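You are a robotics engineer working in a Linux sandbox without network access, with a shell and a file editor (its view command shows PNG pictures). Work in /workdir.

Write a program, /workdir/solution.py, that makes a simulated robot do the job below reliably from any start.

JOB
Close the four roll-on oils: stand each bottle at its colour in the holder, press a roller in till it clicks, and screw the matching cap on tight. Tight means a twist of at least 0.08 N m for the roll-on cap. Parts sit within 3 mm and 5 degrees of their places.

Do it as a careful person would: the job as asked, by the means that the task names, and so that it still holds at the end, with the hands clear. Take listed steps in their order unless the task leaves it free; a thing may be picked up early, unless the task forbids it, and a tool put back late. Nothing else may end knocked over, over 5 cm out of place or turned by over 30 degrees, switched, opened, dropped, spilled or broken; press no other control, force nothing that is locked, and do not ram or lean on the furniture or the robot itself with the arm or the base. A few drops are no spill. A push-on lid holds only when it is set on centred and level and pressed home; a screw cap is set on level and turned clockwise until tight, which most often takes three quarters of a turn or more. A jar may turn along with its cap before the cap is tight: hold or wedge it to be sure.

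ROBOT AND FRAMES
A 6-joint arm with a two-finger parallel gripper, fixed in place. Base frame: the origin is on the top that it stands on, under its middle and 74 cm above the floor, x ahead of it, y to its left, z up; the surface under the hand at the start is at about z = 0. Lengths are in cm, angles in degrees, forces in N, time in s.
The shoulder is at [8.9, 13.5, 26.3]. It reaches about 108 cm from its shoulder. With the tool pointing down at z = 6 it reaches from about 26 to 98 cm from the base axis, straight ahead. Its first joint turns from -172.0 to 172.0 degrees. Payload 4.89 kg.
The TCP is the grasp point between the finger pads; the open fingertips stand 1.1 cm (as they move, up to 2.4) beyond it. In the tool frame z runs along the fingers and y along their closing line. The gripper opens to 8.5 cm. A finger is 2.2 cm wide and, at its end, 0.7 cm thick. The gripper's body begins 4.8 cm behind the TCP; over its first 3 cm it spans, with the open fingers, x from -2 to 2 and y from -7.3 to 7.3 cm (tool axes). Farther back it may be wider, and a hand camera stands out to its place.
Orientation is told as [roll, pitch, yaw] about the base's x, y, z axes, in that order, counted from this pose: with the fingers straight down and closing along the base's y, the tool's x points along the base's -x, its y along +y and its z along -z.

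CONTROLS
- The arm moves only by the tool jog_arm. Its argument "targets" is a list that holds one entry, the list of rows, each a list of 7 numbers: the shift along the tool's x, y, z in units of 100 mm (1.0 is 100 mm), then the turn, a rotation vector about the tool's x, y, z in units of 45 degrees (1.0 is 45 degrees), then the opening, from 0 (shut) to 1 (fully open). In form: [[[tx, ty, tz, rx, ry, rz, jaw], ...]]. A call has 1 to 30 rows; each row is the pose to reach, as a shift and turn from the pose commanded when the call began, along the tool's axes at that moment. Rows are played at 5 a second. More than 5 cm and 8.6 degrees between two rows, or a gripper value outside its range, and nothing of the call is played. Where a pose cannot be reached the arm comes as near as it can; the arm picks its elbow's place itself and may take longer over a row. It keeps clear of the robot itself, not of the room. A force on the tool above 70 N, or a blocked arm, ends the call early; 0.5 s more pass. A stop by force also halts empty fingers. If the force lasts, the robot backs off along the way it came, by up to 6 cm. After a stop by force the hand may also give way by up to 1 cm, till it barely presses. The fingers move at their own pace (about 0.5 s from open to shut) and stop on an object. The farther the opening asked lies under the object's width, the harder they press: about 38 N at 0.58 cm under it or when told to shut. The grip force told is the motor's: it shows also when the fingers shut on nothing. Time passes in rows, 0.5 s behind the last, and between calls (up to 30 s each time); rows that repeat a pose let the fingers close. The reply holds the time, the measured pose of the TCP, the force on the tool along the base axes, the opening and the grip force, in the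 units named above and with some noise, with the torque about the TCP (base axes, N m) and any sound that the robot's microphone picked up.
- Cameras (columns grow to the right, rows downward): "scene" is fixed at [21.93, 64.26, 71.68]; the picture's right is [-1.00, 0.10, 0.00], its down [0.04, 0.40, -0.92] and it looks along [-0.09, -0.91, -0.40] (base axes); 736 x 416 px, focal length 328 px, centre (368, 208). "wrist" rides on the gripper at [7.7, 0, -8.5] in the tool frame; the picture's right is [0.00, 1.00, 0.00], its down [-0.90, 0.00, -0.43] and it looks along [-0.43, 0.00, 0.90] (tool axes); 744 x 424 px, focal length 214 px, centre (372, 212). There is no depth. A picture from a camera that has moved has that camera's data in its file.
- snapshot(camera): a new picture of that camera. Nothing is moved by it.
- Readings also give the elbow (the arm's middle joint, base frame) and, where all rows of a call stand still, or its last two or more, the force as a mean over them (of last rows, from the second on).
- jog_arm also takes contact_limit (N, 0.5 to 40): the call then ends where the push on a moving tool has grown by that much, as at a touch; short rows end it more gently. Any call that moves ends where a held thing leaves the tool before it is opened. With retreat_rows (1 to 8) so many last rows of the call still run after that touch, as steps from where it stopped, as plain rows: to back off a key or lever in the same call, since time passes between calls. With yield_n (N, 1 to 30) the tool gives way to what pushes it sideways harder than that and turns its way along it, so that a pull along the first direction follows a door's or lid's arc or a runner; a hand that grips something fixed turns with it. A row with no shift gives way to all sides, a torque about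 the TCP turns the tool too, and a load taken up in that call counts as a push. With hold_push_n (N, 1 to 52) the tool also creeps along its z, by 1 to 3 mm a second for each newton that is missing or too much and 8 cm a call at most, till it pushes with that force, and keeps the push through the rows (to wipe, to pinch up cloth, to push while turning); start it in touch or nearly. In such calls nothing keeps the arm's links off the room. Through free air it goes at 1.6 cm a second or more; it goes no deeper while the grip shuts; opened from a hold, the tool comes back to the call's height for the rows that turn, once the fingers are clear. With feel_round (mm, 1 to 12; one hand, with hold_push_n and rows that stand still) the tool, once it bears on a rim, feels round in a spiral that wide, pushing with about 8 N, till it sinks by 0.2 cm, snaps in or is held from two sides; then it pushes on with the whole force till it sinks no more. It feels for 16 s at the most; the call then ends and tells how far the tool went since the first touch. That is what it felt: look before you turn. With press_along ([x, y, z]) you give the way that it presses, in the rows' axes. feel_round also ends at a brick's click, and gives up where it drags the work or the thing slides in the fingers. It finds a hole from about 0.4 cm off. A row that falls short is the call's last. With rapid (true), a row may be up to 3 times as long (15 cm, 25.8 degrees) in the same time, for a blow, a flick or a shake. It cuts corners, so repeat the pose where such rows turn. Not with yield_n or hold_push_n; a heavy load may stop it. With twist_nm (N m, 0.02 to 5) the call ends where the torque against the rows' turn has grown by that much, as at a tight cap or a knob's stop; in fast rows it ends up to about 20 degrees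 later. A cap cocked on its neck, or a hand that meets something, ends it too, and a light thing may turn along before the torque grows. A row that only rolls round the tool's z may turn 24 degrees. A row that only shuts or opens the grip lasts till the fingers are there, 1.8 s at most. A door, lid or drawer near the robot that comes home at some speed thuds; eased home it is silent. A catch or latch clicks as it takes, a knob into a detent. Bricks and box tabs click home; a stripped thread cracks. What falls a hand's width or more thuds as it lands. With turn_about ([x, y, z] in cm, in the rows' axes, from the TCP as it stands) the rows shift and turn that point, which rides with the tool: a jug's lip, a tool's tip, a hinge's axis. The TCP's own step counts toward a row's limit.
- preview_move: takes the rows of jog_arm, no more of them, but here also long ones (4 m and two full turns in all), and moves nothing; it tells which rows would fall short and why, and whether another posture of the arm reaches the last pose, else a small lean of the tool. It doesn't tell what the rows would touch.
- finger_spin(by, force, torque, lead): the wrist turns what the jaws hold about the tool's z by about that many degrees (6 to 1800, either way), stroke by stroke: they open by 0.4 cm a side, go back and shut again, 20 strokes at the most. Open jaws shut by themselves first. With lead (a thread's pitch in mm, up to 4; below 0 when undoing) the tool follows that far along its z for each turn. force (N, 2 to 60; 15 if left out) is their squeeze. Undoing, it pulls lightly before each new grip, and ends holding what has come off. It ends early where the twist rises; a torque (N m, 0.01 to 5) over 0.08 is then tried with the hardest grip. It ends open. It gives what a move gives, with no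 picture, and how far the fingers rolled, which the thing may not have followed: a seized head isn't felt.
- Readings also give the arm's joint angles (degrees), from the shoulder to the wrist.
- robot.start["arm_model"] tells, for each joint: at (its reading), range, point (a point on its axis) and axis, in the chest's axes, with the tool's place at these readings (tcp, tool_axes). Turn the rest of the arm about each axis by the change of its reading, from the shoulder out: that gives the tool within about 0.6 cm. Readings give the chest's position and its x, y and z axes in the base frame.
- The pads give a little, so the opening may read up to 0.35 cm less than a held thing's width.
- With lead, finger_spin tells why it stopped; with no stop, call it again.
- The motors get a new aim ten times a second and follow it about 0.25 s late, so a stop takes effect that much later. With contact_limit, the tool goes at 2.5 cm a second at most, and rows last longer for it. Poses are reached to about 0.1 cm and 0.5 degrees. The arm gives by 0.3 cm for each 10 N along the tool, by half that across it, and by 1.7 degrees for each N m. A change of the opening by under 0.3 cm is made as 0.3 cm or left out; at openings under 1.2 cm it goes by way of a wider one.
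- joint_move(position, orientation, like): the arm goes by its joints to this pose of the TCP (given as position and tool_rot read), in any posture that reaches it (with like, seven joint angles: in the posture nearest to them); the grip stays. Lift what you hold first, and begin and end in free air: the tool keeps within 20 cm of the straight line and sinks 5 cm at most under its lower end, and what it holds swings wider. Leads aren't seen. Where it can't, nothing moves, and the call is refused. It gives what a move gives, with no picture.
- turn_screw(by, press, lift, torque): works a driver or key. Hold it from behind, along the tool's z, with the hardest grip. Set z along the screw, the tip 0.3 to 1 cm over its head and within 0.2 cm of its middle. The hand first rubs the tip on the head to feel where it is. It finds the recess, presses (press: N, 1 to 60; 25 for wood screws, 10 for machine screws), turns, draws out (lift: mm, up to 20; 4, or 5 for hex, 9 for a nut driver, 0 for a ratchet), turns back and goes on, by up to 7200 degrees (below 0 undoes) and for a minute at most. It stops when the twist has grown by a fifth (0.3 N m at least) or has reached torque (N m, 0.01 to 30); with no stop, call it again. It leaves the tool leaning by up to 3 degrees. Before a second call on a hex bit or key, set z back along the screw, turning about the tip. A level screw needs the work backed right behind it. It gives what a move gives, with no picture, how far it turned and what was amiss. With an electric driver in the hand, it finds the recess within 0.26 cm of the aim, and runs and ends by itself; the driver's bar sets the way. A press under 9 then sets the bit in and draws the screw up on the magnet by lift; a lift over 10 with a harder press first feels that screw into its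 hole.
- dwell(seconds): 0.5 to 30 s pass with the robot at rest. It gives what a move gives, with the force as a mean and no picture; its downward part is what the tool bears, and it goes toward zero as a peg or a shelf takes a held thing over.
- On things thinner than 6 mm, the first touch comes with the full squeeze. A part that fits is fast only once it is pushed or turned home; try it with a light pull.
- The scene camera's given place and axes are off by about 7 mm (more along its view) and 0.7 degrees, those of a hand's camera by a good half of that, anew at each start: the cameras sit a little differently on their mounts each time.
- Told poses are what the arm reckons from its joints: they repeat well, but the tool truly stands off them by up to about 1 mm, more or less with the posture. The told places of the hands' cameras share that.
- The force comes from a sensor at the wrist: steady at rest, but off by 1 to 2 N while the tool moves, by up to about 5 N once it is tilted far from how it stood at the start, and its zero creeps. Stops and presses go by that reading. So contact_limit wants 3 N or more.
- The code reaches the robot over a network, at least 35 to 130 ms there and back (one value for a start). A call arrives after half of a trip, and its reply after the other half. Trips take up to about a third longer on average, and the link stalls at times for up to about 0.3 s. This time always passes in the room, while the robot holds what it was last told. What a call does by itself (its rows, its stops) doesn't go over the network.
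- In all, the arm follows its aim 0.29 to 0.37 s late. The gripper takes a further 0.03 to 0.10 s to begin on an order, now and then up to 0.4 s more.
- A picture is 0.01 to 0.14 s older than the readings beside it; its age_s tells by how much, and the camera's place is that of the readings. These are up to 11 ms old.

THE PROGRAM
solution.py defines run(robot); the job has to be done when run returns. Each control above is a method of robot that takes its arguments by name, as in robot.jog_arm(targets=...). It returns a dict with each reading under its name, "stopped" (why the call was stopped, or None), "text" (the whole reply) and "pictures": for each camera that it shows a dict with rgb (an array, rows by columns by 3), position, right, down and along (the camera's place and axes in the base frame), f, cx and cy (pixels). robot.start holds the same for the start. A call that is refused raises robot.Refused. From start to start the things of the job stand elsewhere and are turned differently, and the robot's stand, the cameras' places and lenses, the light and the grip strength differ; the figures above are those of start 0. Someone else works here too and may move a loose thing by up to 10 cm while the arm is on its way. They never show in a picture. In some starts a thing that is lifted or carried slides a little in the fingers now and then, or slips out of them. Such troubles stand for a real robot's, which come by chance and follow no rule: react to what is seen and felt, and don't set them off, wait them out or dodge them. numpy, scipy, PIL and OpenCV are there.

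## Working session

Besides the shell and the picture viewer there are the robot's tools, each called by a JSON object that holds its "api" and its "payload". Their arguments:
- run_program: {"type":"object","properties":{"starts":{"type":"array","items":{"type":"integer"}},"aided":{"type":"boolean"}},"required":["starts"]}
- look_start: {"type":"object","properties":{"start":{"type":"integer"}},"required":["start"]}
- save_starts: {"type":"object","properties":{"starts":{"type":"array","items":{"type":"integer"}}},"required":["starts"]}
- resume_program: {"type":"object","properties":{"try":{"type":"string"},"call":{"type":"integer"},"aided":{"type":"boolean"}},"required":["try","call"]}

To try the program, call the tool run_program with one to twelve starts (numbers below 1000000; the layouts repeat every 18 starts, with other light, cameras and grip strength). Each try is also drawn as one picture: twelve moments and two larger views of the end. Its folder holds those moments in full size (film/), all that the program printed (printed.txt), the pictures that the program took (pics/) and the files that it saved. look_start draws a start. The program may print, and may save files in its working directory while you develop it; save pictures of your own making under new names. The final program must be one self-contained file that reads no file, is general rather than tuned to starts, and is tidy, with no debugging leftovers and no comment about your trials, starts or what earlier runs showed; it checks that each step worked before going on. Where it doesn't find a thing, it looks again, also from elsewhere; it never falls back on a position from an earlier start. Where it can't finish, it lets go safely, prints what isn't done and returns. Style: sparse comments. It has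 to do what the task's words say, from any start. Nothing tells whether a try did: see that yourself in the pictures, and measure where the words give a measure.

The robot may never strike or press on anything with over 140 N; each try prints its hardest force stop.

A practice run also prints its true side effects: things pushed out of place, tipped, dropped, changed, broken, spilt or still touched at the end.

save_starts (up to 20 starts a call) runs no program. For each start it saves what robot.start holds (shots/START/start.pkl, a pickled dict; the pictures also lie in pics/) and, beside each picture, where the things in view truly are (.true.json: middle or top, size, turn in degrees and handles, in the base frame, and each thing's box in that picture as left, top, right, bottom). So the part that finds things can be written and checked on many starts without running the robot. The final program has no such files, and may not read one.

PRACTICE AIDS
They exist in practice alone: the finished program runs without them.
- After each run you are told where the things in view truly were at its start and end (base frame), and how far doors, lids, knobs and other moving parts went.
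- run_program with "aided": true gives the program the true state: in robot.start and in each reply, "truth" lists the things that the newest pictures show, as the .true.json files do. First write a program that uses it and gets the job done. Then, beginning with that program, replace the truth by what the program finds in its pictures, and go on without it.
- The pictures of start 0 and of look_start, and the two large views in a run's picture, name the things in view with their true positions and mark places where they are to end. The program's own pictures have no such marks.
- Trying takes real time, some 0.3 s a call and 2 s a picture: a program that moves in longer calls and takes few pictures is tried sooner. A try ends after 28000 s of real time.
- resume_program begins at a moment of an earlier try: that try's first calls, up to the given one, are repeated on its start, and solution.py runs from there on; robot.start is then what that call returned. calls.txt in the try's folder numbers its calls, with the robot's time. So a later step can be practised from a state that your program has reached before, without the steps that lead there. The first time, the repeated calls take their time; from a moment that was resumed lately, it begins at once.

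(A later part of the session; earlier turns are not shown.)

```bash
cd /workdir && cat src/n_hand.py src/o_job.py
```

```text
# ---------------------------------------------------------------- looking, picking and putting

TIP = 2.4                                          # fingertips beyond the TCP, nearly shut
TIP_HEIGHT = {BOTTLE: 3.6, CAP: 1.3, ROLLER: 1.0}  # on a standing part
TIPPING_LEAN = {BOTTLE: 50, CAP: 55, ROLLER: 60}
PLAY = 1.4                                         # how much wider than a part the fingers open


def raised(pose, by):
    return pose + [0, 0, by, 0, 0]


@dataclass
class Grip:
    """A way to take a part: the tool's yaw against the part's, and the fingertips `ahead` of its middle."""
    turned: float = 0.0
    lean: float = 0.0
    play: float = PLAY
    ahead: float = 0.0

    def span(self, part):
        askew = np.radians(self.turned if part.lying else 0.0)
        return float(2 * part.kind.radius * abs(np.cos(askew)) + part.kind.length * abs(np.sin(askew)))

    def gap(self, part):
        return self.span(part) + self.play

    def pose(self, part):
        yaw, slant = part.yaw + self.turned, abs(np.sin(np.radians(self.lean)))
        height = 0.2 + 1.1 * slant if part.lying else TIP_HEIGHT[part.kind] + 0.5 * slant
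        tips = part.centre + (height - part.half_height) * UP + self.ahead * heading(yaw)
        return np.array([*(tips - TIP * tool(yaw, self.lean)[:, 2]), yaw, self.lean])


def tipping_grip(part):
    """The leaning grip from which a part is turned a quarter toward upright, and its tilt after that."""
    if not part.lying:
        return Grip(lean=50), 90.0
    lean = TIPPING_LEAN[part.kind]
    return Grip(lean=lean, ahead=max(0.4 + 1.1 * np.cos(np.radians(lean)) - part.kind.length / 2, -0.6)), 0.0


def in_hand(part, pose):
    """The part as the fingers centre and square it, told from the tool."""
    centre = (part.centre - pose[:3]) @ tool(*pose[3:]) * [1, 0, 1]
    yaw = 90.0 * round(wrap(part.yaw - pose[3]) / 90) if part.lying else 0.0
    return replace(part, centre=centre, yaw=yaw, tilt=part.tilt - pose[4])


def carrying_pose(load, part):
    """The pose that brings the load to where the part is."""
    yaw, lean = part.yaw - load.yaw, part.tilt - load.tilt
    return np.array([*(part.centre - tool(yaw, lean) @ load.centre), yaw, lean])


def resting(part, place, yaw, tilt, level=0.0):
    part = replace(part, yaw=yaw, tilt=tilt)
    return replace(part, centre=at_height(place, level + part.half_height))


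class Hand:
    """Looks, picks and puts, keeping clear of what is on the bench."""

    def __init__(self, arm, bench):
        self.arm = arm
        self.bench = bench
        self.load = None
        self.barred = []   # poses that the arm could not get to

    def carried(self):
        arm, load = self.arm, self.load
        return replace(load, centre=arm.position + arm.axes @ load.centre,
                       yaw=load.yaw + arm.yaw, tilt=load.tilt + arm.lean)

    def clearance(self, pose, gap, boxes, load=None, floor=None):
        """How near the arm and its load come to anything at this pose."""
        axes, hand = tool(*pose[3:]), hand_spheres(round(gap, 1))
        groups = [(hand[:, :3] @ axes.T + pose[:3], hand[:, 3]), (self.arm.posture(pose)[0], 5.5)]
        if load:
            reach = load.kind.length / 2 - load.kind.radius
            along = turn([0, 0, load.yaw + pose[3]]) @ turn([0, load.tilt + pose[4], 0]) @ UP
            middles = pose[:3] + axes @ load.centre + np.linspace(-reach, reach, 4)[:, None] * along
            groups.append((middles, 1.3 * load.kind.radius))
        spheres = np.concatenate([np.column_stack([p, np.broadcast_to(r, len(p))]) for p, r in groups])
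        least = self.bench.clearance(spheres, boxes)
        return least if floor is None else min(least, np.min(spheres[:, 2] - spheres[:, 3]) - floor)

    def room(self, pose, gap, boxes, load=None, floor=None):
        """The clearance at this pose, or -inf if it is out of reach."""
        barred = any(np.linalg.norm(pose[:3] - p[:3]) < 2.5 and abs(wrap(pose[3] - p[3])) + abs(pose[4] - p[4]) < 14
                     for p in self.barred)
        return -np.inf if barred or not self.arm.posture(pose)[1] else self.clearance(pose, gap, boxes, load, floor)

    def shaft_room(self, pose, gap, boxes, load=None):
        """The clearance all the way down to this pose."""
        return min(self.room(raised(pose, by), gap, boxes, load) for by in (0, 1.5, 4, 8))

    def move(self, *poses, **options):
        stopped = self.arm.follow(poses, **options)
        self.check_grip()
        if stopped or np.linalg.norm(self.arm.position - poses[-1][:3]) > 0.6:
            raise Trouble(f"the arm did not get there ({stopped or 'it fell short'})")

    def lower(self, pose, limit=4.0, step=0.4):
        """Goes down to the pose; tells whether it touched something on the way."""
        stopped = self.arm.follow([pose], step=step, contact_limit=limit)
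        self.check_grip()
        return bool(stopped)

    def check_grip(self):
        if self.load and self.arm.gap < self.load.kind.width - 0.5:
            part, self.load = self.carried(), None
            self.bench.last_seen = part.centre
            raise Trouble(f"the {part} slipped out of the fingers")

    def crossing(self, goal, gap, bulge):
        """The lowest clear way across to above the goal, bent outward by `bulge`; None if there is none."""
        arm, boxes, floor = self.arm, self.bench.boxes(), self.bench.tallest_loose()
        start = arm.pose()
        count = int((apart(start, goal) + 2 * bulge) / 5 + np.hypot(*(goal - start)[3:]) / 16) + 2
        for height in np.arange(min(start[2], goal[2]), 40, 1.0):
            first, last = (raised(p, max(height - p[2], 0)) for p in (start, goal))
            middle = (first + last) / 2
            middle[:2] += bulge * unit(middle[:2] - arm.shoulder[:2])
            line = [*np.linspace(first, middle, count), *np.linspace(last, middle, count)]
            if all(self.clearance(p, gap, boxes, self.load, floor) > 0.9 for p in line):
                return [first, middle, last] if bulge else [first, last]
        return None

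    def go(self, pose, jaw=None, lowest=0.0):
        """Rises, crosses and comes down to the pose, if it can go on from there to `lowest` under it."""
        arm, goal = self.arm, self.arm.unwound(pose)
        for bulge in (0, 8, 16):
            way = self.crossing(goal, max(arm.gap, jaw or 0.0), bulge)
            if way and arm.can_follow(way + [raised(goal, -lowest)]):
                break
        else:
            self.barred += [goal, raised(goal, -lowest)]
            raise NoWay("no clear way for the arm")
        if way[0][2] > arm.position[2] + 0.2:
            self.move(way[0], step=2.5)
        arm.jaw = arm.jaw if jaw is None else jaw
        self.move(*way[1:], *[goal] * bool(way[-1][2] > goal[2]))

    def look_at(self, point, height, turns=(0, 40, -40, 90, -90)):
        """A picture of this place from about this height, or None if the camera can't get there."""
        boxes = self.bench.boxes()
        for rise, turned, ahead in itertools.product((0, 4, 9, 15), turns, (3.0, 8.0, 14.0)):
            yaw = self.arm.swing(point) + turned
            pose = np.array([*at_height(point + (CAMERA_OUT - ahead) * heading(yaw), height + rise), yaw, 0.0])
            if self.room(pose, FULL_GAP, boxes) > 2.5:
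                with suppress(NoWay):
                    self.go(pose, FULL_GAP)
                    return self.arm.look()
        return None

    def best_grip(self, part, plumb=False):
        """The best way to take the part from above, and its rating; (None, -inf) if there is no room."""
        if part.lying:
            turns = [(side + askew, abs(askew) / 60 + side / 1800) for askew in (0, 15, -15, 30, -30) for side in (0, 180)]
            turns += [(side + askew, 0.7 + abs(askew) / 50) for askew in (0, 15, -15, 30, -30) for side in (90, -90)
                      if part.kind is not BOTTLE]
        elif part.kind is BOTTLE:
            turns = [(t, 0.0) for t in (0, 90, 180, 270)]
        else:
            turns = [(self.arm.swing(part.centre) - part.yaw + t, 0.0) for t in range(-150, 151, 30)]
        boxes, best = self.bench.boxes(part), (None, -np.inf)
        leans = (0,) if plumb else (0, 15, -15, 30, -30)
        for lean, play, (turned, cost) in itertools.product(leans, (PLAY, 0.7), turns):
            grip = Grip(turned, lean, play)
            pose = grip.pose(part)
            cost += abs(lean) / 60 + 0.7 * (PLAY - play) + abs(wrap(pose[3] - self.arm.swing(pose))) / 1500
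            if 1.0 - cost > best[1] and (room := self.shaft_room(pose, grip.gap(part), boxes)) > 0.1:
                best = max(best, (grip, min(room, 1.0) - cost), key=lambda b: b[1])
        return best

    def hover(self, part, grip):
        """Takes the open fingers over the part and looks; gives the part as it lies now, or None if it has gone."""
        bench = self.bench
        pose, gap, boxes = grip.pose(part), grip.gap(part), bench.boxes()
        rise = next((by for by in np.arange(2.0, 12.0, 0.5)
                     if self.clearance(raised(pose, by), gap, boxes, floor=bench.tallest_loose()) > 0.9), 12.0)
        self.go(raised(pose, rise), gap, rise)
        view = self.arm.look()
        bench.lose(part)
        seen = settle([view], fit_part([view], part, reaches=(9, 6)))
        if seen.rating > SURE:
            bench.remember(seen)
        bench.scan([view])
        return seen if seen in bench.parts else None

    def pick(self, part, grip):
        """Takes the part; False if a close look shows that it has to be taken another way."""
        arm = self.arm
        try:
            seen = self.hover(part, grip)
        except NoWay:
            return False
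        if seen is None or seen.upright != part.upright:
            return False
        if abs(wrap(seen.yaw - part.yaw)) > 90 and abs(grip.lean) < 45:
            grip = replace(grip, turned=grip.turned + 180)
        pose = arm.unwound(grip.pose(seen))
        if abs(pose[3] - arm.yaw) > 20 or self.shaft_room(pose, grip.gap(seen), self.bench.boxes(seen)) < 0.05:
            return False
        above = np.array([*pose[:2], arm.position[2], *pose[3:]])
        self.move(above)
        if self.lower(pose, limit=6.0, step=0.5) and arm.position[2] > pose[2] + 0.3:
            raise Trouble(f"the fingers met something on their way down to the {seen}")
        self.close_on(seen, grip)
        self.bench.forget(seen)
        self.move(above, step=1.5)
        return True

    def close_on(self, part, grip):
        arm = self.arm
        arm.stay(4, jaw=part.kind.width - 1.0)
        if not part.kind.width - 0.35 < (gap := arm.gap) < grip.span(part) + 0.25:
            arm.stay(2, jaw=grip.gap(part))
            raise Trouble(f"the fingers shut to {gap:.1f} cm instead of on the {part}")
        self.load = in_hand(part, arm.pose())

    def release(self):
        """Opens the fingers and lifts them off the part."""
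        arm, part = self.arm, self.carried()
        self.load = None
        arm.stay(3, jaw=arm.gap + PLAY)
        tips = arm.position[2] + TIP * arm.axes[2, 2] - 1.1 * abs(arm.axes[2, 0])
        self.move(raised(arm.pose(), part.centre[2] + part.half_height + 1.2 - tips), step=1.5)

    def put(self, part):
        """Sets the load down on the table, as this part."""
        pose = carrying_pose(self.load, part)
        self.go(raised(pose, 1.6), lowest=1.6)
        self.lower(raised(self.arm.unwound(pose), -0.12), limit=3.0, step=0.3)
        self.bench.remember(replace(part, laid=True))
        self.release()

    def let_go(self):
        """Sets the load down wherever the hand is."""
        self.bench.last_seen = self.carried().centre
        self.load = None
        self.lower(self.arm.pose(at_height(self.arm.position, TIP + 0.3)), limit=3.0)
        self.arm.stay(3, jaw=self.arm.gap + PLAY)
        self.arm.follow([raised(self.arm.pose(), 8.0)], step=1.5)

    def tipping_room(self, part, boxes):
        """The clearance for tipping the part up where it lies."""
        grip, tilt = tipping_grip(part)
        pose, gap = grip.pose(part), grip.gap(part)
        if (room := self.room(pose, gap, boxes)) < 0:
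            return room
        load = in_hand(part, pose)
        after = carrying_pose(load, resting(part, part.centre, part.yaw, tilt))
        return min(self.shaft_room(pose, gap, boxes), self.shaft_room(after, gap, boxes, load))

    def free_spot(self, tilt):
        """The load as it would rest with this tilt in a place where it is easy to take up again."""
        arm, bench, load = self.arm, self.bench, self.load
        boxes, best = bench.boxes(), (0.3, None)
        grid = [bench.holder.place([x, y, 0]) for x in np.arange(-45, 46, 3.0) for y in np.arange(-12, 40, 3.0)]
        grid = [p for p in grid if bench.on_table(p, 1.5) and bench.clearance(np.array([[*p, 3.5]]), boxes) > 0]
        options = [(apart(p, arm.position) / 40 + abs(turned) / 60 + max(abs(apart(p, arm.shoulder) - 52) - 8, 0) / 10,
                    p, arm.swing(p) + turned) for p in grid for turned in (0, 25, -25, 50, -50)]
        for _, place, yaw in sorted(options, key=lambda option: option[0]):
            part = resting(load, place, yaw, tilt)
            room = np.inf if part.upright else self.tipping_room(part, boxes)
            if room > best[0]:
                room = min(room, self.shaft_room(carrying_pose(load, part), arm.gap + PLAY, boxes, load))
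            best = max(best, (room, part), key=lambda b: b[0])
            if room > 2.0:
                break
        if best[1] is None:
            raise Trouble(f"no free place for the {load}")
        return best[1]


# ---------------------------------------------------------------- the job

HIGH = 32.0
MOUTH = {BOTTLE: HOLDER_TOP, ROLLER: 7.6, CAP: 9.2}   # height of a part's foot as it starts to go in
ENTERED = {BOTTLE: 1.8, ROLLER: 7.3, CAP: 7.3}        # once it is surely in
HOME = {BOTTLE: POCKET_FLOOR, ROLLER: 6.9, CAP: 6.3}  # and once it is home
CAP_TORQUE = 0.12
THREAD_LEAD = 2.5
ATTEMPTS = 6


def find_holder(arm):
    """Looks for the holder from high up, first where the start's pictures hint at it; gives it and the picture."""
    start = arm.robot.start
    hints = [spot_holder(view) for view in (arm.view(start), View(start["pictures"]["scene"], np.zeros(6)))]
    places = [holder.place([0, 0, 0]) for rating, holder in sorted(hints, key=lambda h: -h[0]) if rating > 0.5]
    places += [arm.shoulder + 48 * heading(angle) for angle in (-35, -65, -85, 0, 35, 70)]
    arm.follow([arm.pose(at_height(arm.position, max(arm.position[2], HIGH)))])
    for place in places:
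        for _ in range(3):
            yaw = arm.swing(place)
            pose = np.array([*at_height(place + 3 * heading(yaw), HIGH), yaw, 0.0])
            if not arm.can_follow([pose]) or arm.follow([pose]):
                break
            view = arm.look()
            rating, holder = spot_holder(view)
            if rating < 0.5:
                break
            if rating > 0.8 and apart(place, holder.place([0, 0, 0])) < 8:
                return holder, view
            place = holder.place([0, 0, 0])
    raise Trouble("the holder is nowhere to be seen")


class Job:
    def __init__(self, arm, holder):
        self.arm = arm
        self.bench = Bench(holder, arm.robot.start["position"])
        self.hand = Hand(arm, self.bench)
        self.left_on = set()   # kind and colour of the parts that were let go at their place

    def survey(self, overview):
        """Maps the bench, and calibrates the hand camera on the holder."""
        arm, bench, hand = self.arm, self.bench, self.hand
        bench.card = spot_card([overview], bench.holder)
        wide = [hand.look_at(bench.holder.place([x, y, 0]), 22) for x, y in ((22, 6), (-2, 8), (-24, 6))]
        wide = [view for view in wide if view]
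        bench.card = spot_card(wide + [overview], bench.holder)
        middle = bench.holder.place([0, 0.5, 0])
        square = wrap(bench.holder.yaw - arm.swing(middle), 90)
        for height in (11.5, 14.0, 17.0):
            close = [hand.look_at(middle, height, (square + t, square + t + 20, square + t - 20)) for t in (90, 0, -90)]
            close = [view for view in close if view]
            if len(close) > 1:
                holder, mount, misfit = fit_holder(close, bench.holder, np.zeros(6), calibrate=True)
                if misfit < 0.5:
                    break
        else:
            raise Trouble("the holder can't be measured")
        bench.holder, arm.mount = holder, mount
        for view in wide + [overview]:
            view.set_mount(mount)
        bench.card = spot_card(wide + [overview], holder) or bench.card
        bench.block = spot_block(wide + [overview])
        bench.scan(wide)
        self.search(lambda: not bench.missing())
        bench.trodden += [p.centre for p in bench.parts] + list(holder.place(rectangle(0, 0, *HOLDER_HALF, 0)[0]))

    def search(self, found):
        """Looks round, first where something was last seen, until `found` says so."""
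        bench, holder = self.bench, self.bench.holder
        looks = []
        if bench.last_seen is not None:
            looks = [(bench.last_seen, 14, 0), (bench.last_seen, 20, 100), (bench.last_seen, 14, -100)]
        looks += [(holder.place([x, y, 0]), 16, turned) for x, y, turned in (
            (30, 0, 0), (15, 15, 0), (-10, 15, 0), (-27, 0, 0), (-10, -7, 60), (10, -7, 60), (42, 12, 0), (42, -10, 0),
            (25, 28, 0), (0, 30, 0), (-25, 22, 0), (-30, -12, -60), (0, -7, -90), (0, 6, 120), (26, -14, -60))]
        for point, height, turned in looks:
            if found():
                return
            if view := self.hand.look_at(point, height, (turned, turned + 40, turned - 40)):
                bench.scan([view])

    def fetch(self, kind, colour):
        """Takes up the part, upright and from straight above; one that lies is first stood up on the table."""
        bench, hand = self.bench, self.hand
        for _ in range(16):
            self.search(lambda: bench.find(kind, colour))
            if not (parts := bench.find(kind, colour)):
                raise Trouble(f"no {kind.name} for the {colour} oil is to be seen")
            part = max(parts, key=self.readiness)
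            if part.upright and (grip := hand.best_grip(part, plumb=True)[0]):
                if hand.pick(part, grip):
                    return
            elif self.can_tip(part):
                grip, tilt = tipping_grip(part)
                if hand.pick(part, grip):
                    held = hand.carried()
                    hand.put(resting(held, held.centre, held.yaw, tilt))
            elif grip := hand.best_grip(part)[0]:
                if hand.pick(part, grip):
                    self.set_aside()
            else:
                bench.lose(part)
                raise Trouble(f"no room to take the {part}")
        raise Trouble(f"the {kind.name} for the {colour} oil won't stand up")

    def can_tip(self, part):
        if part.upright or self.bench.level(part.centre) > 0 or not self.bench.on_table(part.centre, 0.0):
            return False
        outward = abs(wrap(part.yaw - self.arm.swing(part.centre))) < 60
        return outward and self.hand.tipping_room(part, self.bench.boxes(part)) > (0.2 if part.laid else 1.5)

    def readiness(self, part):
        return 4 * part.upright + 2 * self.can_tip(part) + max(self.hand.best_grip(part)[1], -9)

    def set_aside(self):
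        """Puts the held part down in a free place, in the attitude of rest that is nearest."""
        part = self.hand.carried()
        tilt = min((0.0, part.kind.lying_tilt, 180.0), key=lambda t: abs(t - part.tilt))
        for _ in range(5):
            with suppress(NoWay):
                return self.hand.put(self.hand.free_spot(tilt))
        raise Trouble(f"no way to put the {part} down")

    def at_home(self, kind, colour):
        centre = at_height(self.bench.holder.pocket(colour), HOME[kind] + kind.length / 2)
        return Part(kind, "white" if kind is ROLLER else colour, centre, self.bench.holder.yaw)

    def over_pocket(self, pose_at, gap, load=None):
        """Goes to the pose, of those square to the holder, that has most room."""
        boxes = self.bench.boxes()
        poses = [pose_at(self.bench.holder.yaw + turned) for turned in (-90, 0, 180, 90)]
        for pose in sorted(poses, key=lambda p: -min(self.hand.room(p, gap, boxes, load), 0.5)):
            with suppress(NoWay):
                return self.hand.go(pose, None if load else gap, lowest=4.5)
        raise Trouble("no way to the holder")

    def aim(self, view, colour):
        """Where the pocket is in this picture."""
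        bench = self.bench
        holder, _, misfit = fit_holder([view], bench.holder, self.arm.mount)
        view.set_mount(self.arm.mount)
        pocket = holder.pocket(colour)
        if misfit > 0.5 or apart(pocket, bench.holder.pocket(colour)) > 0.3:
            pocket = bench.holder.pocket(colour)
        return pocket

    def line_up(self, place, height, yaw):
        """Brings the held part's foot to this height, truly over the place."""
        hand, arm = self.hand, self.arm
        pose = carrying_pose(hand.load, resting(hand.load, place, yaw, 0.0, height))
        if hand.lower(pose):
            return
        for _ in range(3):
            error = at_height(place - hand.carried().foot, 0)
            if np.linalg.norm(error) < 0.025:
                break
            hand.move(arm.pose(arm.position + error))

    def insert(self, colour):
        """Carries the held part to its pocket or bottle and brings it in."""
        arm, hand, load = self.arm, self.hand, self.hand.load
        kind, place = load.kind, self.bench.holder.pocket(colour)
        self.over_pocket(lambda yaw: carrying_pose(load, resting(load, place, yaw, 0.0, MOUTH[kind] + 1.5)), arm.gap, load)
        view = arm.look()
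        place = self.aim(view, colour)
        yaw = arm.yaw - wrap(arm.yaw - self.bench.holder.yaw, 90)
        self.line_up(place, MOUTH[kind] + 0.25, yaw)
        if kind is CAP:
            self.line_up(place, 8.0, yaw)
        self.sink(kind)

    def sink(self, kind):
        """Lowers the held part till it bears, feeling for the way in where it bears too soon."""
        arm, hand = self.arm, self.hand
        arm.sounds = ""
        for last in (False, False, True):
            hand.lower(raised(arm.pose(), HOME[kind] - 0.3 - hand.carried().foot[2]), step=0.3)
            height = hand.carried().foot[2]
            if height < (HOME[kind] + 0.25 if kind is BOTTLE and not last else ENTERED[kind]) or self.clicked():
                return
            if not last:
                arm.stay(10, hold_push_n=8, feel_round=3)
                hand.check_grip()
                self.ease_off()
        raise Trouble(f"the {hand.load} does not go in")

    def clicked(self):
        return any(word in self.arm.sounds for word in ("snap", "click"))

    def ease_off(self):
        self.arm.stay(6, hold_push_n=1.5)

    def press_roller(self):
        for force in (28, 40):
            self.arm.stay(8, hold_push_n=force)
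            if self.clicked():
                break
        self.ease_off()
        self.hand.release()

    def screw_cap(self):
        arm, hand = self.arm, self.hand
        arm.stay(5, hold_push_n=4)
        hand.load = None
        for _ in range(3):
            reply = arm.note(arm.robot.finger_spin(by=540, force=15, torque=CAP_TORQUE, lead=THREAD_LEAD))
            if reply["stopped"]:
                break
        arm.jaw = max(arm.gap, 3.4)
        hand.move(raised(arm.pose(), 3.5), step=1.5)
        if "torque" not in str(reply["stopped"]):
            raise Trouble(f"the cap did not come tight ({reply['stopped']})")

    def inspect(self, kind, colour):
        """The part as a close look shows it at its place in the holder, or None."""
        part = self.at_home(kind, colour)
        height = HOME[kind] + kind.length + 1.8 + TIP
        self.over_pocket(lambda yaw: np.array([*at_height(part.centre, height), yaw, 0.0]), 4.0)
        view = self.arm.look()
        shown = replace(part, kind=SUNK_BOTTLE) if kind is BOTTLE else part
        seen = rated([view], fit_part([view], shown, "z", reaches=(8, 5, 3, 2)))
        return replace(seen, kind=kind) if seen.rating > 0.4 and -0.5 < seen.foot[2] - HOME[kind] < 1.5 else None

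    def retake(self, part):
        """Grips the part that stands under the open fingers."""
        grip = Grip(self.arm.yaw - part.yaw)
        self.hand.lower(grip.pose(part), limit=6.0)
        self.hand.close_on(part, grip)

    def fit(self, kind, colour):
        if (kind, colour) in self.left_on and (seen := self.inspect(kind, colour)):
            self.retake(seen)
            self.sink(kind)
        else:
            self.fetch(kind, colour)
            self.insert(colour)
        self.left_on.add((kind, colour))
        {BOTTLE: self.hand.release, ROLLER: self.press_roller, CAP: self.screw_cap}[kind]()
        if kind is ROLLER and not self.clicked():
            raise Trouble("the roller did not click")
        seen = self.inspect(kind, colour)
        if seen is None or abs(seen.foot[2] - HOME[kind]) > 0.4:
            raise Trouble(f"the {kind.name} of the {colour} oil does not sit right")
        self.bench.done[kind].add(colour)
        self.hand.barred.clear()

    def recover(self):
        """Gets the hand clear and empty."""
        arm, hand = self.arm, self.hand
        if not hand.load:
            arm.stay(2, jaw=max(arm.jaw, 3.0))
        arm.follow([raised(arm.pose(), max(13.0 - arm.position[2], 4.0))], step=1.5)
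        with suppress(Trouble, arm.robot.Refused):
            hand.check_grip()
            if hand.load:
                self.set_aside()
        if hand.load:
            hand.let_go()

    def work(self):
        bench = self.bench
        for kind, before in ((BOTTLE, None), (ROLLER, BOTTLE), (CAP, ROLLER)):
            tries = {colour: 0 for colour in COLOURS if before is None or colour in bench.done[before]}
            while left := [c for c in tries if c not in bench.done[kind] and tries[c] < ATTEMPTS]:
                ease = {c: max(map(self.readiness, bench.find(kind, c)), default=-9) for c in left}
                colour = max(left, key=lambda c: ease[c] - tries[c])
                tries[colour] += 1
                try:
                    self.fit(kind, colour)
                except (Trouble, self.arm.robot.Refused) as trouble:
                    print(f"Trying again: {trouble}.")
                    self.recover()
        self.arm.follow([raised(self.arm.pose(), 8.0)])
```

```bash
cd /workdir && cat src/z_dev.py src/z_run.py dev.py t24.py; ls runs
```

```text
import pickle, time, traceback
KIND={'roll-on bottle':BOTTLE,'roll-on cap':CAP,'roller fitment':ROLLER}
DEV = dict(truth=[], shots=[], depth=0, stack=[], job=None, calls=0)
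def f2(v): return '[' + ' '.join('%.2f' % x for x in v) + ']'
def desc(p):
    if isinstance(p, Part): return '%s%s y%.0f t%.0f r%.2f' % (p, f2(p.centre), p.yaw, p.tilt, p.rating)
    if isinstance(p, Kind): return p.name
    if isinstance(p, np.ndarray): return f2(p)
    if isinstance(p, View): return 'view'
    if isinstance(p, float): return '%.2f' % p
    if isinstance(p, Grip): return 'Grip(%.0f,%.0f,%.1f)' % (p.turned, p.lean, p.play)
    return str(p)[:60]
def vs_truth(p):
    T = [t for t in DEV['truth'] or [] if KIND.get(t['name']) is p.kind]
    if not T: return ''
    t = min(T, key=lambda t: np.linalg.norm(t['centre'] - p.centre))
    return ' TRUE-est %s tilt %s' % (f2(t['centre'] - p.centre), t['tilt'])
def log(*a): print('  ' * DEV['depth'] + ' '.join(map(str, a)))
class Proxy:
    def __init__(self, robot): self._r = robot; self.start = robot.start; self.Refused = robot.Refused
    def __getattr__(self, name):
        def call(**kw):
            r = getattr(self._r, name)(**kw); DEV['calls'] += 1
            job = DEV['job']
            if name == 'snapshot':
                DEV['truth'] = r.get('truth'); arm = DEV['arm']
                load = job and job.hand.load
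                DEV['shots'].append(dict(call=DEV['calls'], tag='/'.join(DEV['stack']), pic={k: v for k, v in r['pictures'][kw['camera']].items() if k != 'rgb'}, truth=r.get('truth'), mount=arm.mount.copy(),
                    reply={k: v for k, v in r.items() if k not in ('pictures', 'truth')}, camera=arm.camera, load=load and (load.kind.name, load.colour, load.centre, load.yaw, load.tilt)))
                log('#%d look' % DEV['calls'], ('held ' + desc(job.hand.carried()) + vs_truth(job.hand.carried())) if load else '')
            elif name == 'preview_move':
                if 'short' in r['text']: log('#%d preview' % DEV['calls'], r['text'][:150])
            elif r['stopped'] or r.get('heard') or name != 'jog_arm' or 'hold_push_n' in kw:
                extra = [l for l in r['text'].split('\n') if not l.startswith(('time_s', 'position', 'tool_rot', 'ft_f', 'wrist_t', 'finger_', 'joint', 'elbow', 'chest', 'stopped'))]
                log('#%d' % DEV['calls'], name, {k: v for k, v in kw.items() if k != 'targets'}, r['position'], r['ft_force'], r['finger_gap'], str(r['stopped'])[:70], extra)
            return r
        return call
def trace(cls, name):
    fn = getattr(cls, name)
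    def wrapped(self, *a, **k):
        log('>', name, *[desc(x) for x in a if not callable(x)]); DEV['depth'] += 1; DEV['stack'].append(name)
        try:
            r = fn(self, *a, **k)
            if r is not None and not isinstance(r, View): log('=', desc(r) + (vs_truth(r) if isinstance(r, Part) else ''))
            hand = DEV['job'].hand
            if name in ('line_up', 'insert') and hand.load: log('foot', f2(hand.carried().foot), 'lean %.2f' % hand.arm.lean)
            if name == 'close_on': log('gap', hand.arm.gap, 'force', hand.arm.reply['finger_force'], 'load', desc(hand.load))
            return r
        finally: DEV['depth'] -= 1; DEV['stack'].pop()
    setattr(cls, name, wrapped)
for n in 'survey fit insert aim line_up press_roller screw_cap inspect retake recover set_aside'.split(): trace(Job, n)
for n in 'hover pick close_on put look_at'.split(): trace(Hand, n)
def run(robot):
    robot = Proxy(robot); t0 = time.process_time()
    DEV['arm'] = arm = Arm(robot); job = None
    try:
        holder, overview = find_holder(arm)
        DEV['job'] = job = Job(arm, holder)
        job.survey(overview); b = job.bench
        print(b.holder, f2(arm.mount), b.card, b.block)
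        for p in b.parts: print(desc(p))
        job.work()
    except Exception: traceback.print_exc(file=__import__('sys').stdout)
    pickle.dump(dict(shots=DEV['shots'], holder=job and (job.bench.holder.x, job.bench.holder.y, job.bench.holder.yaw, job.bench.holder.colours)), open('shots.pkl', 'wb'))
    print('END', job and {kind.name: len(done) for kind, done in job.bench.done.items()}, 'time', arm.reply['time_s'], 'cpu %.0f' % (time.process_time() - t0), 'calls', DEV['calls'], 'pics', len(DEV['shots']))
def run(robot):
    arm = Arm(robot)
    holder, overview = find_holder(arm)
    job = Job(arm, holder)
    job.survey(overview)
    job.work()
    print({kind.name: sorted(done) for kind, done in job.bench.done.items()})
from core import *
import pickle,os,time
np.set_printoptions(suppress=True,linewidth=200,precision=2)
KIND={'roll-on bottle':BOTTLE,'roll-on cap':CAP,'roller fitment':ROLLER}
def mkview(s,m):
    r=s['reply']; R=Rotation.from_euler('xyz',r['tool_rot'],degrees=True).as_matrix()@TOOL_DOWN
    return View(dict(s['pic'],position=r['position']+R@s.get('camera',[7.68,0,-8.45])),m,tip_corners(np.array(r['position']),R,r['finger_gap']))
def load(st,run='003'):
    D=pickle.load(open(f'runs/{run}_start{st}/shots.pkl','rb'))
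    fn=f'tmp/cal_{run}_{st}.pkl'
    if not os.path.exists(fn):
        V=[mkview(s,np.zeros(6)) for s in D['shots'] if s['tag'] in('calib','confirm')]
        h,m,e=fit_holder(V,Holder(*D['holder']),np.zeros(6),True)
        pickle.dump(((h.x,h.y,h.yaw,h.colours),m,e),open(fn,'wb'))
    h,m,e=pickle.load(open(fn,'rb'))
    for s in D['shots']: s['view']=mkview(s,m)
    return D,Holder(*h),m
def colour_of(v,c):
    px=v.project(np.array([c]))
    return max(COLOURS,key=lambda k:sample(v.map(k),px)[0])
def overlay(v,part,k=6,r=None,size=240,extra=None):
    _,px,n=outline(v,part,2.5); c=np.round((px.max(0)+px.min(0))/2).astype(int)
    r=r or int(np.abs(px-c).max()+6)
    im=cv2.copyMakeBorder(np.clip(v.rgb,0,255).astype(np.uint8)[:,:,::-1],200,200,200,200,0)
    c=np.clip(c,-100,v.size+100); r=min(r,99)
    crop=cv2.resize(im[c[1]-r+200:c[1]+r+200,c[0]-r+200:c[0]+r+200],(size,size),interpolation=cv2.INTER_CUBIC)
    k=size/(2*r)
    for p in px: cv2.circle(crop,tuple(np.round(((p-c+r+0.5)*k-0.5)).astype(int)),1,(0,255,255) if part.kind is not ROLLER else (0,0,255),-1)
    if extra: cv2.putText(crop,extra,(3,12),0,0.45,(255,255,0),1)
    return crop
def sheet(ims,cols,fn='tmp/a.png'):
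    ims=list(ims)
    while len(ims)%cols: ims.append(ims[0]*0)
    cv2.imwrite(fn,np.vstack([np.hstack(ims[i:i+cols]) for i in range(0,len(ims),cols)]))
def truth_part(t,v):
    k=KIND[t['name']]; c=np.array(t['centre'],float)
    return Part(k,'white' if k is ROLLER else colour_of(v,c),c,t['yaw'],t['tilt'])
import glob
from PIL import Image
def loadrun(d):
    D=pickle.load(open(f'runs/{d}/shots.pkl','rb')); F=sorted(glob.glob(f'runs/{d}/pics/*_wrist.png'),key=lambda f:int(os.path.basename(f).split('_')[0]))
    F=F[len(F)-len(D['shots']):]
    for s,f in zip(D['shots'],F): s['file']=f
    return (Holder(*D['holder']) if D['holder'] else None),{s['call']:s for s in D['shots']}
def V(s):
    if 'view' not in s:
        s['pic']['rgb']=np.array(Image.open(s['file']))[:,:,:3]; s['view']=mkview(s,s['mount'])
    return s['view']
def crop(s,box=(272,130,472,330),size=300,text=None):
    V(s); im=cv2.resize(s['pic']['rgb'][box[1]:box[3],box[0]:box[2],::-1],(size,size*(box[3]-box[1])//(box[2]-box[0])),interpolation=cv2.INTER_CUBIC).copy()
    cv2.putText(im,text or '%d %s'%(s['call'],s['tag'][-22:]),(3,14),0,.45,(255,255,0),1); return im

K={k.name:k for k in (BOTTLE,CAP,ROLLER)}
def recal(d):
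    h,S=loadrun(d); L=list(S.values())
    for s in L[:9]: V(s)
    sv=[s for s in L[:9] if s['tag'].startswith('survey')]; ov=[s for s in L[:3] if s['tag']==''][-1]
    h,m,e=fit_holder([mkview(s,np.zeros(6)) for s in sv[:6]],spot_holder(mkview(ov,np.zeros(6)))[1],np.zeros(6),True)
    for s in L: s['mount']=m; s.pop('view',None)
    return h,m,S
def held(s):
    n,c,ce,yaw,tilt=s['load']; r=s['reply']; R=Rotation.from_euler('xyz',r['tool_rot'],degrees=True).as_matrix()@TOOL_DOWN
    Y=bearing(R[:,1])-90; lean=float(np.degrees(np.arctan2(-R[:, 2] @ heading(Y), -R[2, 2])))
    return Part(K[n],c,np.array(r['position'])+R@ce,Y+yaw,tilt+lean),R
from dev import *
import sys
SIDE={BOTTLE:(1.2,3.7,5.5),ROLLER:(0.7,8.0,8.5),CAP:(1.2,8.7,9.3)}
def meas(v,h,kind,colour):
    foot=h.pocket(colour); toward=unit(at_height(v.position-foot,0)); r,lo,hi=SIDE[kind]
    P=np.array([foot+r*(turn([0,0,a])@toward)+z*UP for a in(-30,-15,0,15,30) for z in np.linspace(lo,hi,4)])
    lab=h.place([[SLOTS[h.colours.index(colour)]+d,LABEL_OFF,HOLDER_TOP] for d in(-1.2,0,1.2)])
    sat=lambda Q:np.median(sample(v.map(colour),v.project(Q))/sample(v.map('white'),v.project(Q)))
    br=lambda Q:np.median(sample(v.map('white'),v.project(Q)))
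    return sat(P)/sat(lab),br(P)/br(lab)
R={}
for d in sys.argv[1:]:
    h,m,S=recal(d)
    for c,s in S.items():
        if s['tag'].endswith(('inspect','sits')):
            v=V(s); col=min(COLOURS,key=lambda k:apart(h.pocket(k),s['reply']['position']))
            z=s['reply']['position'][2]; st='bottle' if z<12.5 else 'roller' if z<13.55 else 'cap'
            for k in SIDE: R.setdefault((k.name,st,col),[]).append(meas(v,h,k,col))
            if st=='bottle':
                i=h.colours.index(col)
                for j in(i-1,i+1):
                    if 0<=j<4 and not any(apart(t['centre'],h.pocket(h.colours[j]))<1 for t in s['truth']): R.setdefault(('bottle','empty',h.colours[j]),[]).append(meas(v,h,BOTTLE,h.colours[j]))
for k in sorted(R): a=np.array(R[k]); print(k,len(a),'sat %.2f..%.2f  bright %.2f..%.2f'%(a[:,0].min(),a[:,0].max(),a[:,1].min(),a[:,1].max()))
002_start12
003_start11
003_start13
003_start16
003_start17
003_start2
003_start7
004_start1
005_start1
006_start0
006_start1
007_start1
008_start0
009_start1
010_start0
010_start1
010_start13
010_start14
010_start3
010_start4
011_start0
```

View /workdir/start0/pics/000_scene.png

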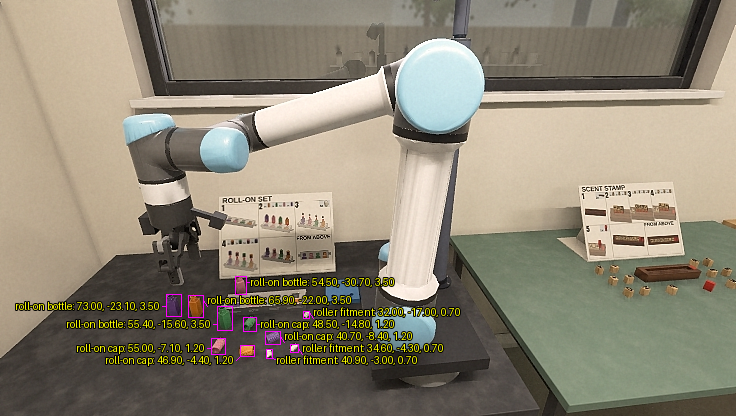

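View /workdir/start0/pics/000_wrist.png

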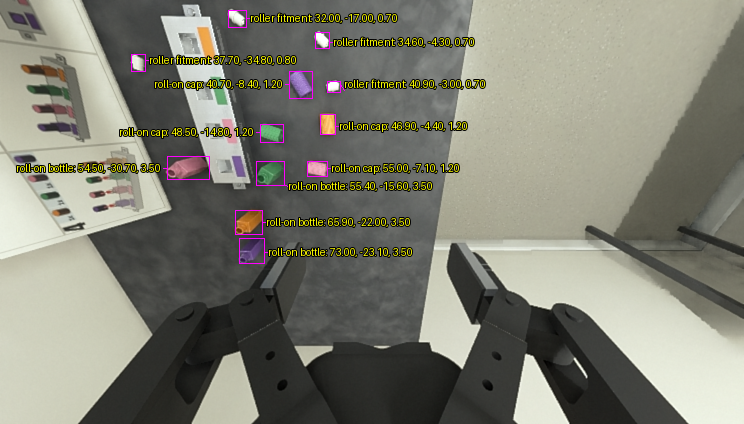

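```bash
cd /workdir && ls runs/010_start4; grep -n "finger_spin" runs/010_start*/printed.txt | cut -c1-420 | head -30; echo; grep -n "feel_round" runs/010_start*/printed.txt | cut -c1-420 | head -20
```

```text
calls.txt
film
film.png
pics
printed.txt
shots.pkl
solution.py
runs/010_start0/printed.txt:727:    #793 finger_spin {'by': 540, 'force': 15, 'torque': 0.12, 'lead': 2.5} [35.63, -24.02, 9.87] [-0.2, -0.1, 0.8] 3.5 the twist at the wrist rose to the torque asked for ['mean force: [0.01, 0.05, 0.8]', 'fingers rolled: 495.0', 'strokes: 6']
runs/010_start0/printed.txt:773:    #846 finger_spin {'by': 540, 'force': 15, 'torque': 0.12, 'lead': 2.5} [54.37, -24.01, 9.88] [0.2, 0.0, 0.4] 3.5 the twist at the wrist rose to the torque asked for ['mean force: [0.25, -0.05, 0.5]', 'fingers rolled: 499.0', 'strokes: 6']
runs/010_start0/printed.txt:887:    #994 finger_spin {'by': 540, 'force': 15, 'torque': 0.12, 'lead': 2.5} [41.91, -24.14, 9.88] [0.7, 0.6, 0.6] 3.5 the twist at the wrist rose to the torque asked for ['mean force: [0.6, 0.42, 0.77]', 'fingers rolled: 492.0', 'strokes: 6']
runs/010_start13/printed.txt:378:    #429 finger_spin {'by': 540, 'force': 15, 'torque': 0.12, 'lead': 2.5} [20.96, -40.75, 9.95] [-0.8, -0.6, -0.4] 3.49 the twist at the wrist rose to the torque asked for ['mean force: [-0.6, -0.76, -0.37]', 'fingers rolled: 486.0', 'strokes: 5']
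runs/010_start13/printed.txt:421:    #482 finger_spin {'by': 540, 'force': 15, 'torque': 0.12, 'lead': 2.5} [20.98, -59.3, 9.96] [-0.5, -0.8, 0.3] 3.49 the twist at the wrist rose to the torque asked for ['mean force: [-0.47, -0.71, 0.05]', 'fingers rolled: 487.0', 'strokes: 5']
runs/010_start13/printed.txt:464:    #537 finger_spin {'by': 540, 'force': 15, 'torque': 0.12, 'lead': 2.5} [21.05, -53.05, 9.97] [-1.2, -0.7, 0.1] 3.49 the twist at the wrist rose to the torque asked for ['mean force: [-1.12, -0.86, 0.23]', 'fingers rolled: 487.0', 'strokes: 5']
runs/010_start13/printed.txt:560:    #637 finger_spin {'by': 540, 'force': 15, 'torque': 0.12, 'lead': 2.5} [20.99, -46.89, 9.91] [-0.9, -1.5, 1.3] 3.49 the twist at the wrist rose to the torque asked for ['mean force: [-0.9, -1.63, 1.38]', 'fingers rolled: 487.0', 'strokes: 5']
runs/010_start13/printed.txt:573:    #649 finger_spin {'by': 540, 'force': 15, 'torque': 0.12, 'lead': 2.5} [20.93, -59.38, 9.75] [-1.9, -1.2, 1.2] 3.51 the twist at the wrist rose to the torque asked for ['mean force: [-1.87, -1.15, 1.17]', 'fingers rolled: 1.0', 'strokes: 2']
runs/010_start14/printed.txt:364:    #411 finger_spin {'by': 540, 'force': 15, 'torque': 0.12, 'lead': 2.5} [64.28, -24.08, 9.94] [0.0, 0.0, 0.0] 3.56 the twist at the wrist rose to the torque asked for ['mean force: [0.11, 0.17, 0.21]', 'fingers rolled: 501.0', 'strokes: 6']
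runs/010_start14/printed.txt:406:    #465 finger_spin {'by': 540, 'force': 15, 'torque': 0.12, 'lead': 2.5} [51.89, -24.04, 9.92] [-0.2, -0.1, -0.2] 3.56 the twist at the wrist rose to the torque asked for ['mean force: [-0.08, -0.06, 0.09]', 'fingers rolled: 501.0', 'strokes: 6']
runs/010_start14/printed.txt:579:    #638 finger_spin {'by': 540, 'force': 15, 'torque': 0.12, 'lead': 2.5} [45.75, -24.01, 9.98] [0.1, -0.2, 0.0] 3.53 the twist at the wrist rose to the torque asked for ['mean force: [0.14, -0.05, 0.23]', 'fingers rolled: 489.0', 'strokes: 6']
runs/010_start14/printed.txt:649:    #720 finger_spin {'by': 540, 'force': 15, 'torque': 0.12, 'lead': 2.5} [58.08, -23.93, 9.9] [0.1, 0.0, 0.9] 3.56 the twist at the wrist rose to the torque asked for ['mean force: [0.08, 0.07, 0.61]', 'fingers rolled: 496.0', 'strokes: 6']
runs/010_start3/printed.txt:769:    #866 finger_spin {'by': 540, 'force': 15, 'torque': 0.12, 'lead': 2.5} [46.87, -28.88, 9.9] [-0.1, 0.3, 0.2] 3.53 the twist at the wrist rose to the torque asked for ['mean force: [0.17, 0.35, 0.16]', 'fingers rolled: 493.0', 'strokes: 6']
runs/010_start3/printed.txt:815:    #917 finger_spin {'by': 540, 'force': 15, 'torque': 0.12, 'lead': 2.5} [40.69, -28.99, 9.82] [0.3, -0.1, 0.0] 3.48 the twist at the wrist rose to the torque asked for ['mean force: [0.34, 0.25, 0.05]', 'fingers rolled: 500.0', 'strokes: 6']
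runs/010_start3/printed.txt:882:    #995 finger_spin {'by': 540, 'force': 15, 'torque': 0.12, 'lead': 2.5} [53.1, -29.0, 9.96] [0.1, 0.3, 0.2] 3.53 the twist at the wrist rose to the torque asked for ['mean force: [0.15, 0.28, 0.03]', 'fingers rolled: 489.0', 'strokes: 6']
runs/010_start4/printed.txt:571:    #616 finger_spin {'by': 540, 'force': 15, 'torque': 0.12, 'lead': 2.5} [35.66, -29.0, 9.95] [-0.5, 0.4, 0.0] 3.5 the twist at the wrist rose to the torque asked for ['mean force: [-0.55, 0.42, -0.13]', 'fingers rolled: 496.0', 'strokes: 6']
runs/010_start4/printed.txt:628:    #688 finger_spin {'by': 540, 'force': 15, 'torque': 0.12, 'lead': 2.5} [41.87, -29.05, 9.82] [-0.2, 0.2, -1.1] 3.5 the twist at the wrist rose to the torque asked for ['mean force: [-0.33, 0.12, -1.06]', 'fingers rolled: 501.0', 'strokes: 6']
runs/010_start4/printed.txt:681:    #748 finger_spin {'by': 540, 'force': 15, 'torque': 0.12, 'lead': 2.5} [48.13, -28.91, 10.17] [-0.6, 1.0, -0.9] 3.53 the twist at the wrist rose to the torque asked for ['mean force: [-0.81, 0.91, -0.91]', 'fingers rolled: 489.0', 'strokes: 6']
runs/010_start4/printed.txt:724:    #798 finger_spin {'by': 540, 'force': 15, 'torque': 0.12, 'lead': 2.5} [54.3, -29.0, 10.13] [-0.7, 0.8, -1.1] 3.57 the twist at the wrist rose to the torque asked for ['mean force: [-0.68, 0.58, -1.08]', 'fingers rolled: 489.0', 'strokes: 6']

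runs/010_start0/printed.txt:66:    #65 jog_arm {'hold_push_n': 8, 'feel_round': 3} [48.04, -23.92, 6.64] [1.4, -1.8, 0.6] 2.39 stopped in row 10: it sank and bears again, or is held from two sides; ['mean force: [0.87, 0.95, 5.76]', 'the tool went since the first touch: [-0.04, 0.17, 0.03]']
runs/010_start0/printed.txt:88:    #89 jog_arm {'hold_push_n': 8, 'feel_round': 3} [35.61, -23.98, 6.68] [0.3, 0.2, 1.4] 2.39 stopped in row 10: it sank and bears again, or is held from two sides; ['mean force: [-0.39, 1.87, 5.87]', 'the tool went since the first touch: [-0.06, 0.09, 0.02]']
runs/010_start0/printed.txt:110:    #113 jog_arm {'hold_push_n': 8, 'feel_round': 3} [54.28, -23.95, 6.66] [-0.1, 0.5, 1.7] 2.39 stopped in row 10: it sank and bears again, or is held from two sides; ['mean force: [-0.11, 0.48, 4.81]', 'the tool went since the first touch: [0.03, 0.23, -2.38]']
runs/010_start0/printed.txt:317:    #356 jog_arm {'hold_push_n': 8, 'feel_round': 3} [54.39, -23.93, 10.44] [-0.1, 0.3, 1.6] 1.33 stopped in row 10: it sank and bears again, or is held from two sides; ['mean force: [-0.41, 0.39, 7.79]', 'the tool went since the first touch: [0.21, 0.2, -0.56]']
runs/010_start0/printed.txt:612:    #672 jog_arm {'hold_push_n': 8, 'feel_round': 3} [35.46, -24.26, 11.52] [3.3, 0.8, 7.3] 2.28 None ['mean force: [0.06, 0.68, 8.33]', 'the tool went since the first touch: [-0.22, -0.07, 0.03]']
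runs/010_start0/printed.txt:615:    #675 jog_arm {'hold_push_n': 8, 'feel_round': 3} [35.53, -24.11, 11.5] [-0.3, -0.8, 6.0] 2.28 None ['mean force: [2.06, 0.87, 8.19]', 'the tool went since the first touch: [0.09, 0.18, -0.03]']
runs/010_start0/printed.txt:640:    #701 jog_arm {'hold_push_n': 8, 'feel_round': 3} [35.42, -24.27, 11.46] [2.0, 0.7, 6.1] 2.28 None ['mean force: [0.17, 0.84, 8.42]', 'the tool went since the first touch: [-0.23, -0.05, 0.02]']
runs/010_start0/printed.txt:643:    #704 jog_arm {'hold_push_n': 8, 'feel_round': 3} [35.26, -24.14, 11.53] [2.7, -2.0, 8.2] 2.28 None ['mean force: [2.64, -0.11, 8.35]', 'the tool went since the first touch: [-0.14, 0.11, 0.03]']
runs/010_start0/printed.txt:668:    #731 jog_arm {'hold_push_n': 8, 'feel_round': 3} [35.79, -24.25, 11.47] [-2.1, 2.3, 9.2] 2.28 None ['mean force: [0.1, 0.66, 8.55]', 'the tool went since the first touch: [0.16, -0.08, 0.01]']
runs/010_start0/printed.txt:671:    #734 jog_arm {'hold_push_n': 8, 'feel_round': 3} [35.77, -24.04, 11.43] [-1.8, -0.8, 9.5] 2.28 None ['mean force: [-0.86, 1.49, 8.44]', 'the tool went since the first touch: [0.03, 0.22, -0.02]']
runs/010_start0/printed.txt:696:    #763 jog_arm {'hold_push_n': 8, 'feel_round': 3} [35.59, -24.3, 11.46] [-0.3, 3.8, 9.8] 2.28 None ['mean force: [-0.04, 0.48, 8.63]', 'the tool went since the first touch: [-0.01, -0.16, 0.01]']
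runs/010_start0/printed.txt:699:    #766 jog_arm {'hold_push_n': 8, 'feel_round': 3} [35.8, -24.34, 11.47] [-1.0, 4.4, 9.9] 2.28 None ['mean force: [0.35, 2.02, 8.63]', 'the tool went since the first touch: [0.16, -0.03, 0.0]']
runs/010_start0/printed.txt:767:    #842 jog_arm {'hold_push_n': 8, 'feel_round': 3} [54.38, -24.21, 10.39] [-2.1, 5.2, 8.8] 2.28 None ['mean force: [0.5, 0.7, 8.09]', 'the tool went since the first touch: [0.13, -0.15, -0.03]']
runs/010_start1/printed.txt:127:    #114 jog_arm {'hold_push_n': 8, 'feel_round': 3} [48.77, -30.47, 9.03] [1.4, -0.8, 5.8] 2.39 None ['mean force: [0.2, 0.07, 7.2]', 'the tool went since the first touch: [-0.29, -0.02, 0.0]']
runs/010_start1/printed.txt:130:    #117 jog_arm {'hold_push_n': 8, 'feel_round': 3} [48.44, -30.42, 9.02] [-0.3, -1.0, 7.4] 2.39 None ['mean force: [0.24, 0.06, 7.21]', 'the tool went since the first touch: [-0.25, 0.02, 0.0]']
runs/010_start1/printed.txt:153:    #143 jog_arm {'hold_push_n': 8, 'feel_round': 3} [43.2, -29.31, 9.02] [-1.3, 0.7, 5.5] 2.39 None ['mean force: [0.04, 0.33, 7.25]', 'the tool went since the first touch: [0.18, 0.16, -0.01]']
runs/010_start1/printed.txt:156:    #146 jog_arm {'hold_push_n': 8, 'feel_round': 3} [43.08, -29.14, 6.63] [0.6, -0.4, 1.3] 2.39 stopped in row 10: it sank and bears again, or is held from two sides; ['mean force: [-0.76, 0.55, 5.18]', 'the tool went since the first touch: [-0.05, 0.16, -2.4]']
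runs/010_start1/printed.txt:179:    #169 jog_arm {'hold_push_n': 8, 'feel_round': 3} [36.55, -28.57, 9.0] [0.1, -1.1, 8.1] 2.39 None ['mean force: [0.43, 0.01, 7.27]', 'the tool went since the first touch: [-0.24, -0.09, 0.0]']
runs/010_start1/printed.txt:182:    #172 jog_arm {'hold_push_n': 8, 'feel_round': 3} [36.2, -28.37, 9.0] [0.2, -1.2, 4.5] 2.39 None ['mean force: [0.47, 0.04, 7.16]', 'the tool went since the first touch: [-0.28, 0.08, 0.0]']
runs/010_start1/printed.txt:225:    #215 jog_arm {'hold_push_n': 8, 'feel_round': 3} [49.17, -30.56, 9.01] [1.7, 1.1, 7.6] 2.39 None ['mean force: [0.47, 0.15, 7.11]', 'the tool went since the first touch: [0.03, -0.29, 0.0]']
```

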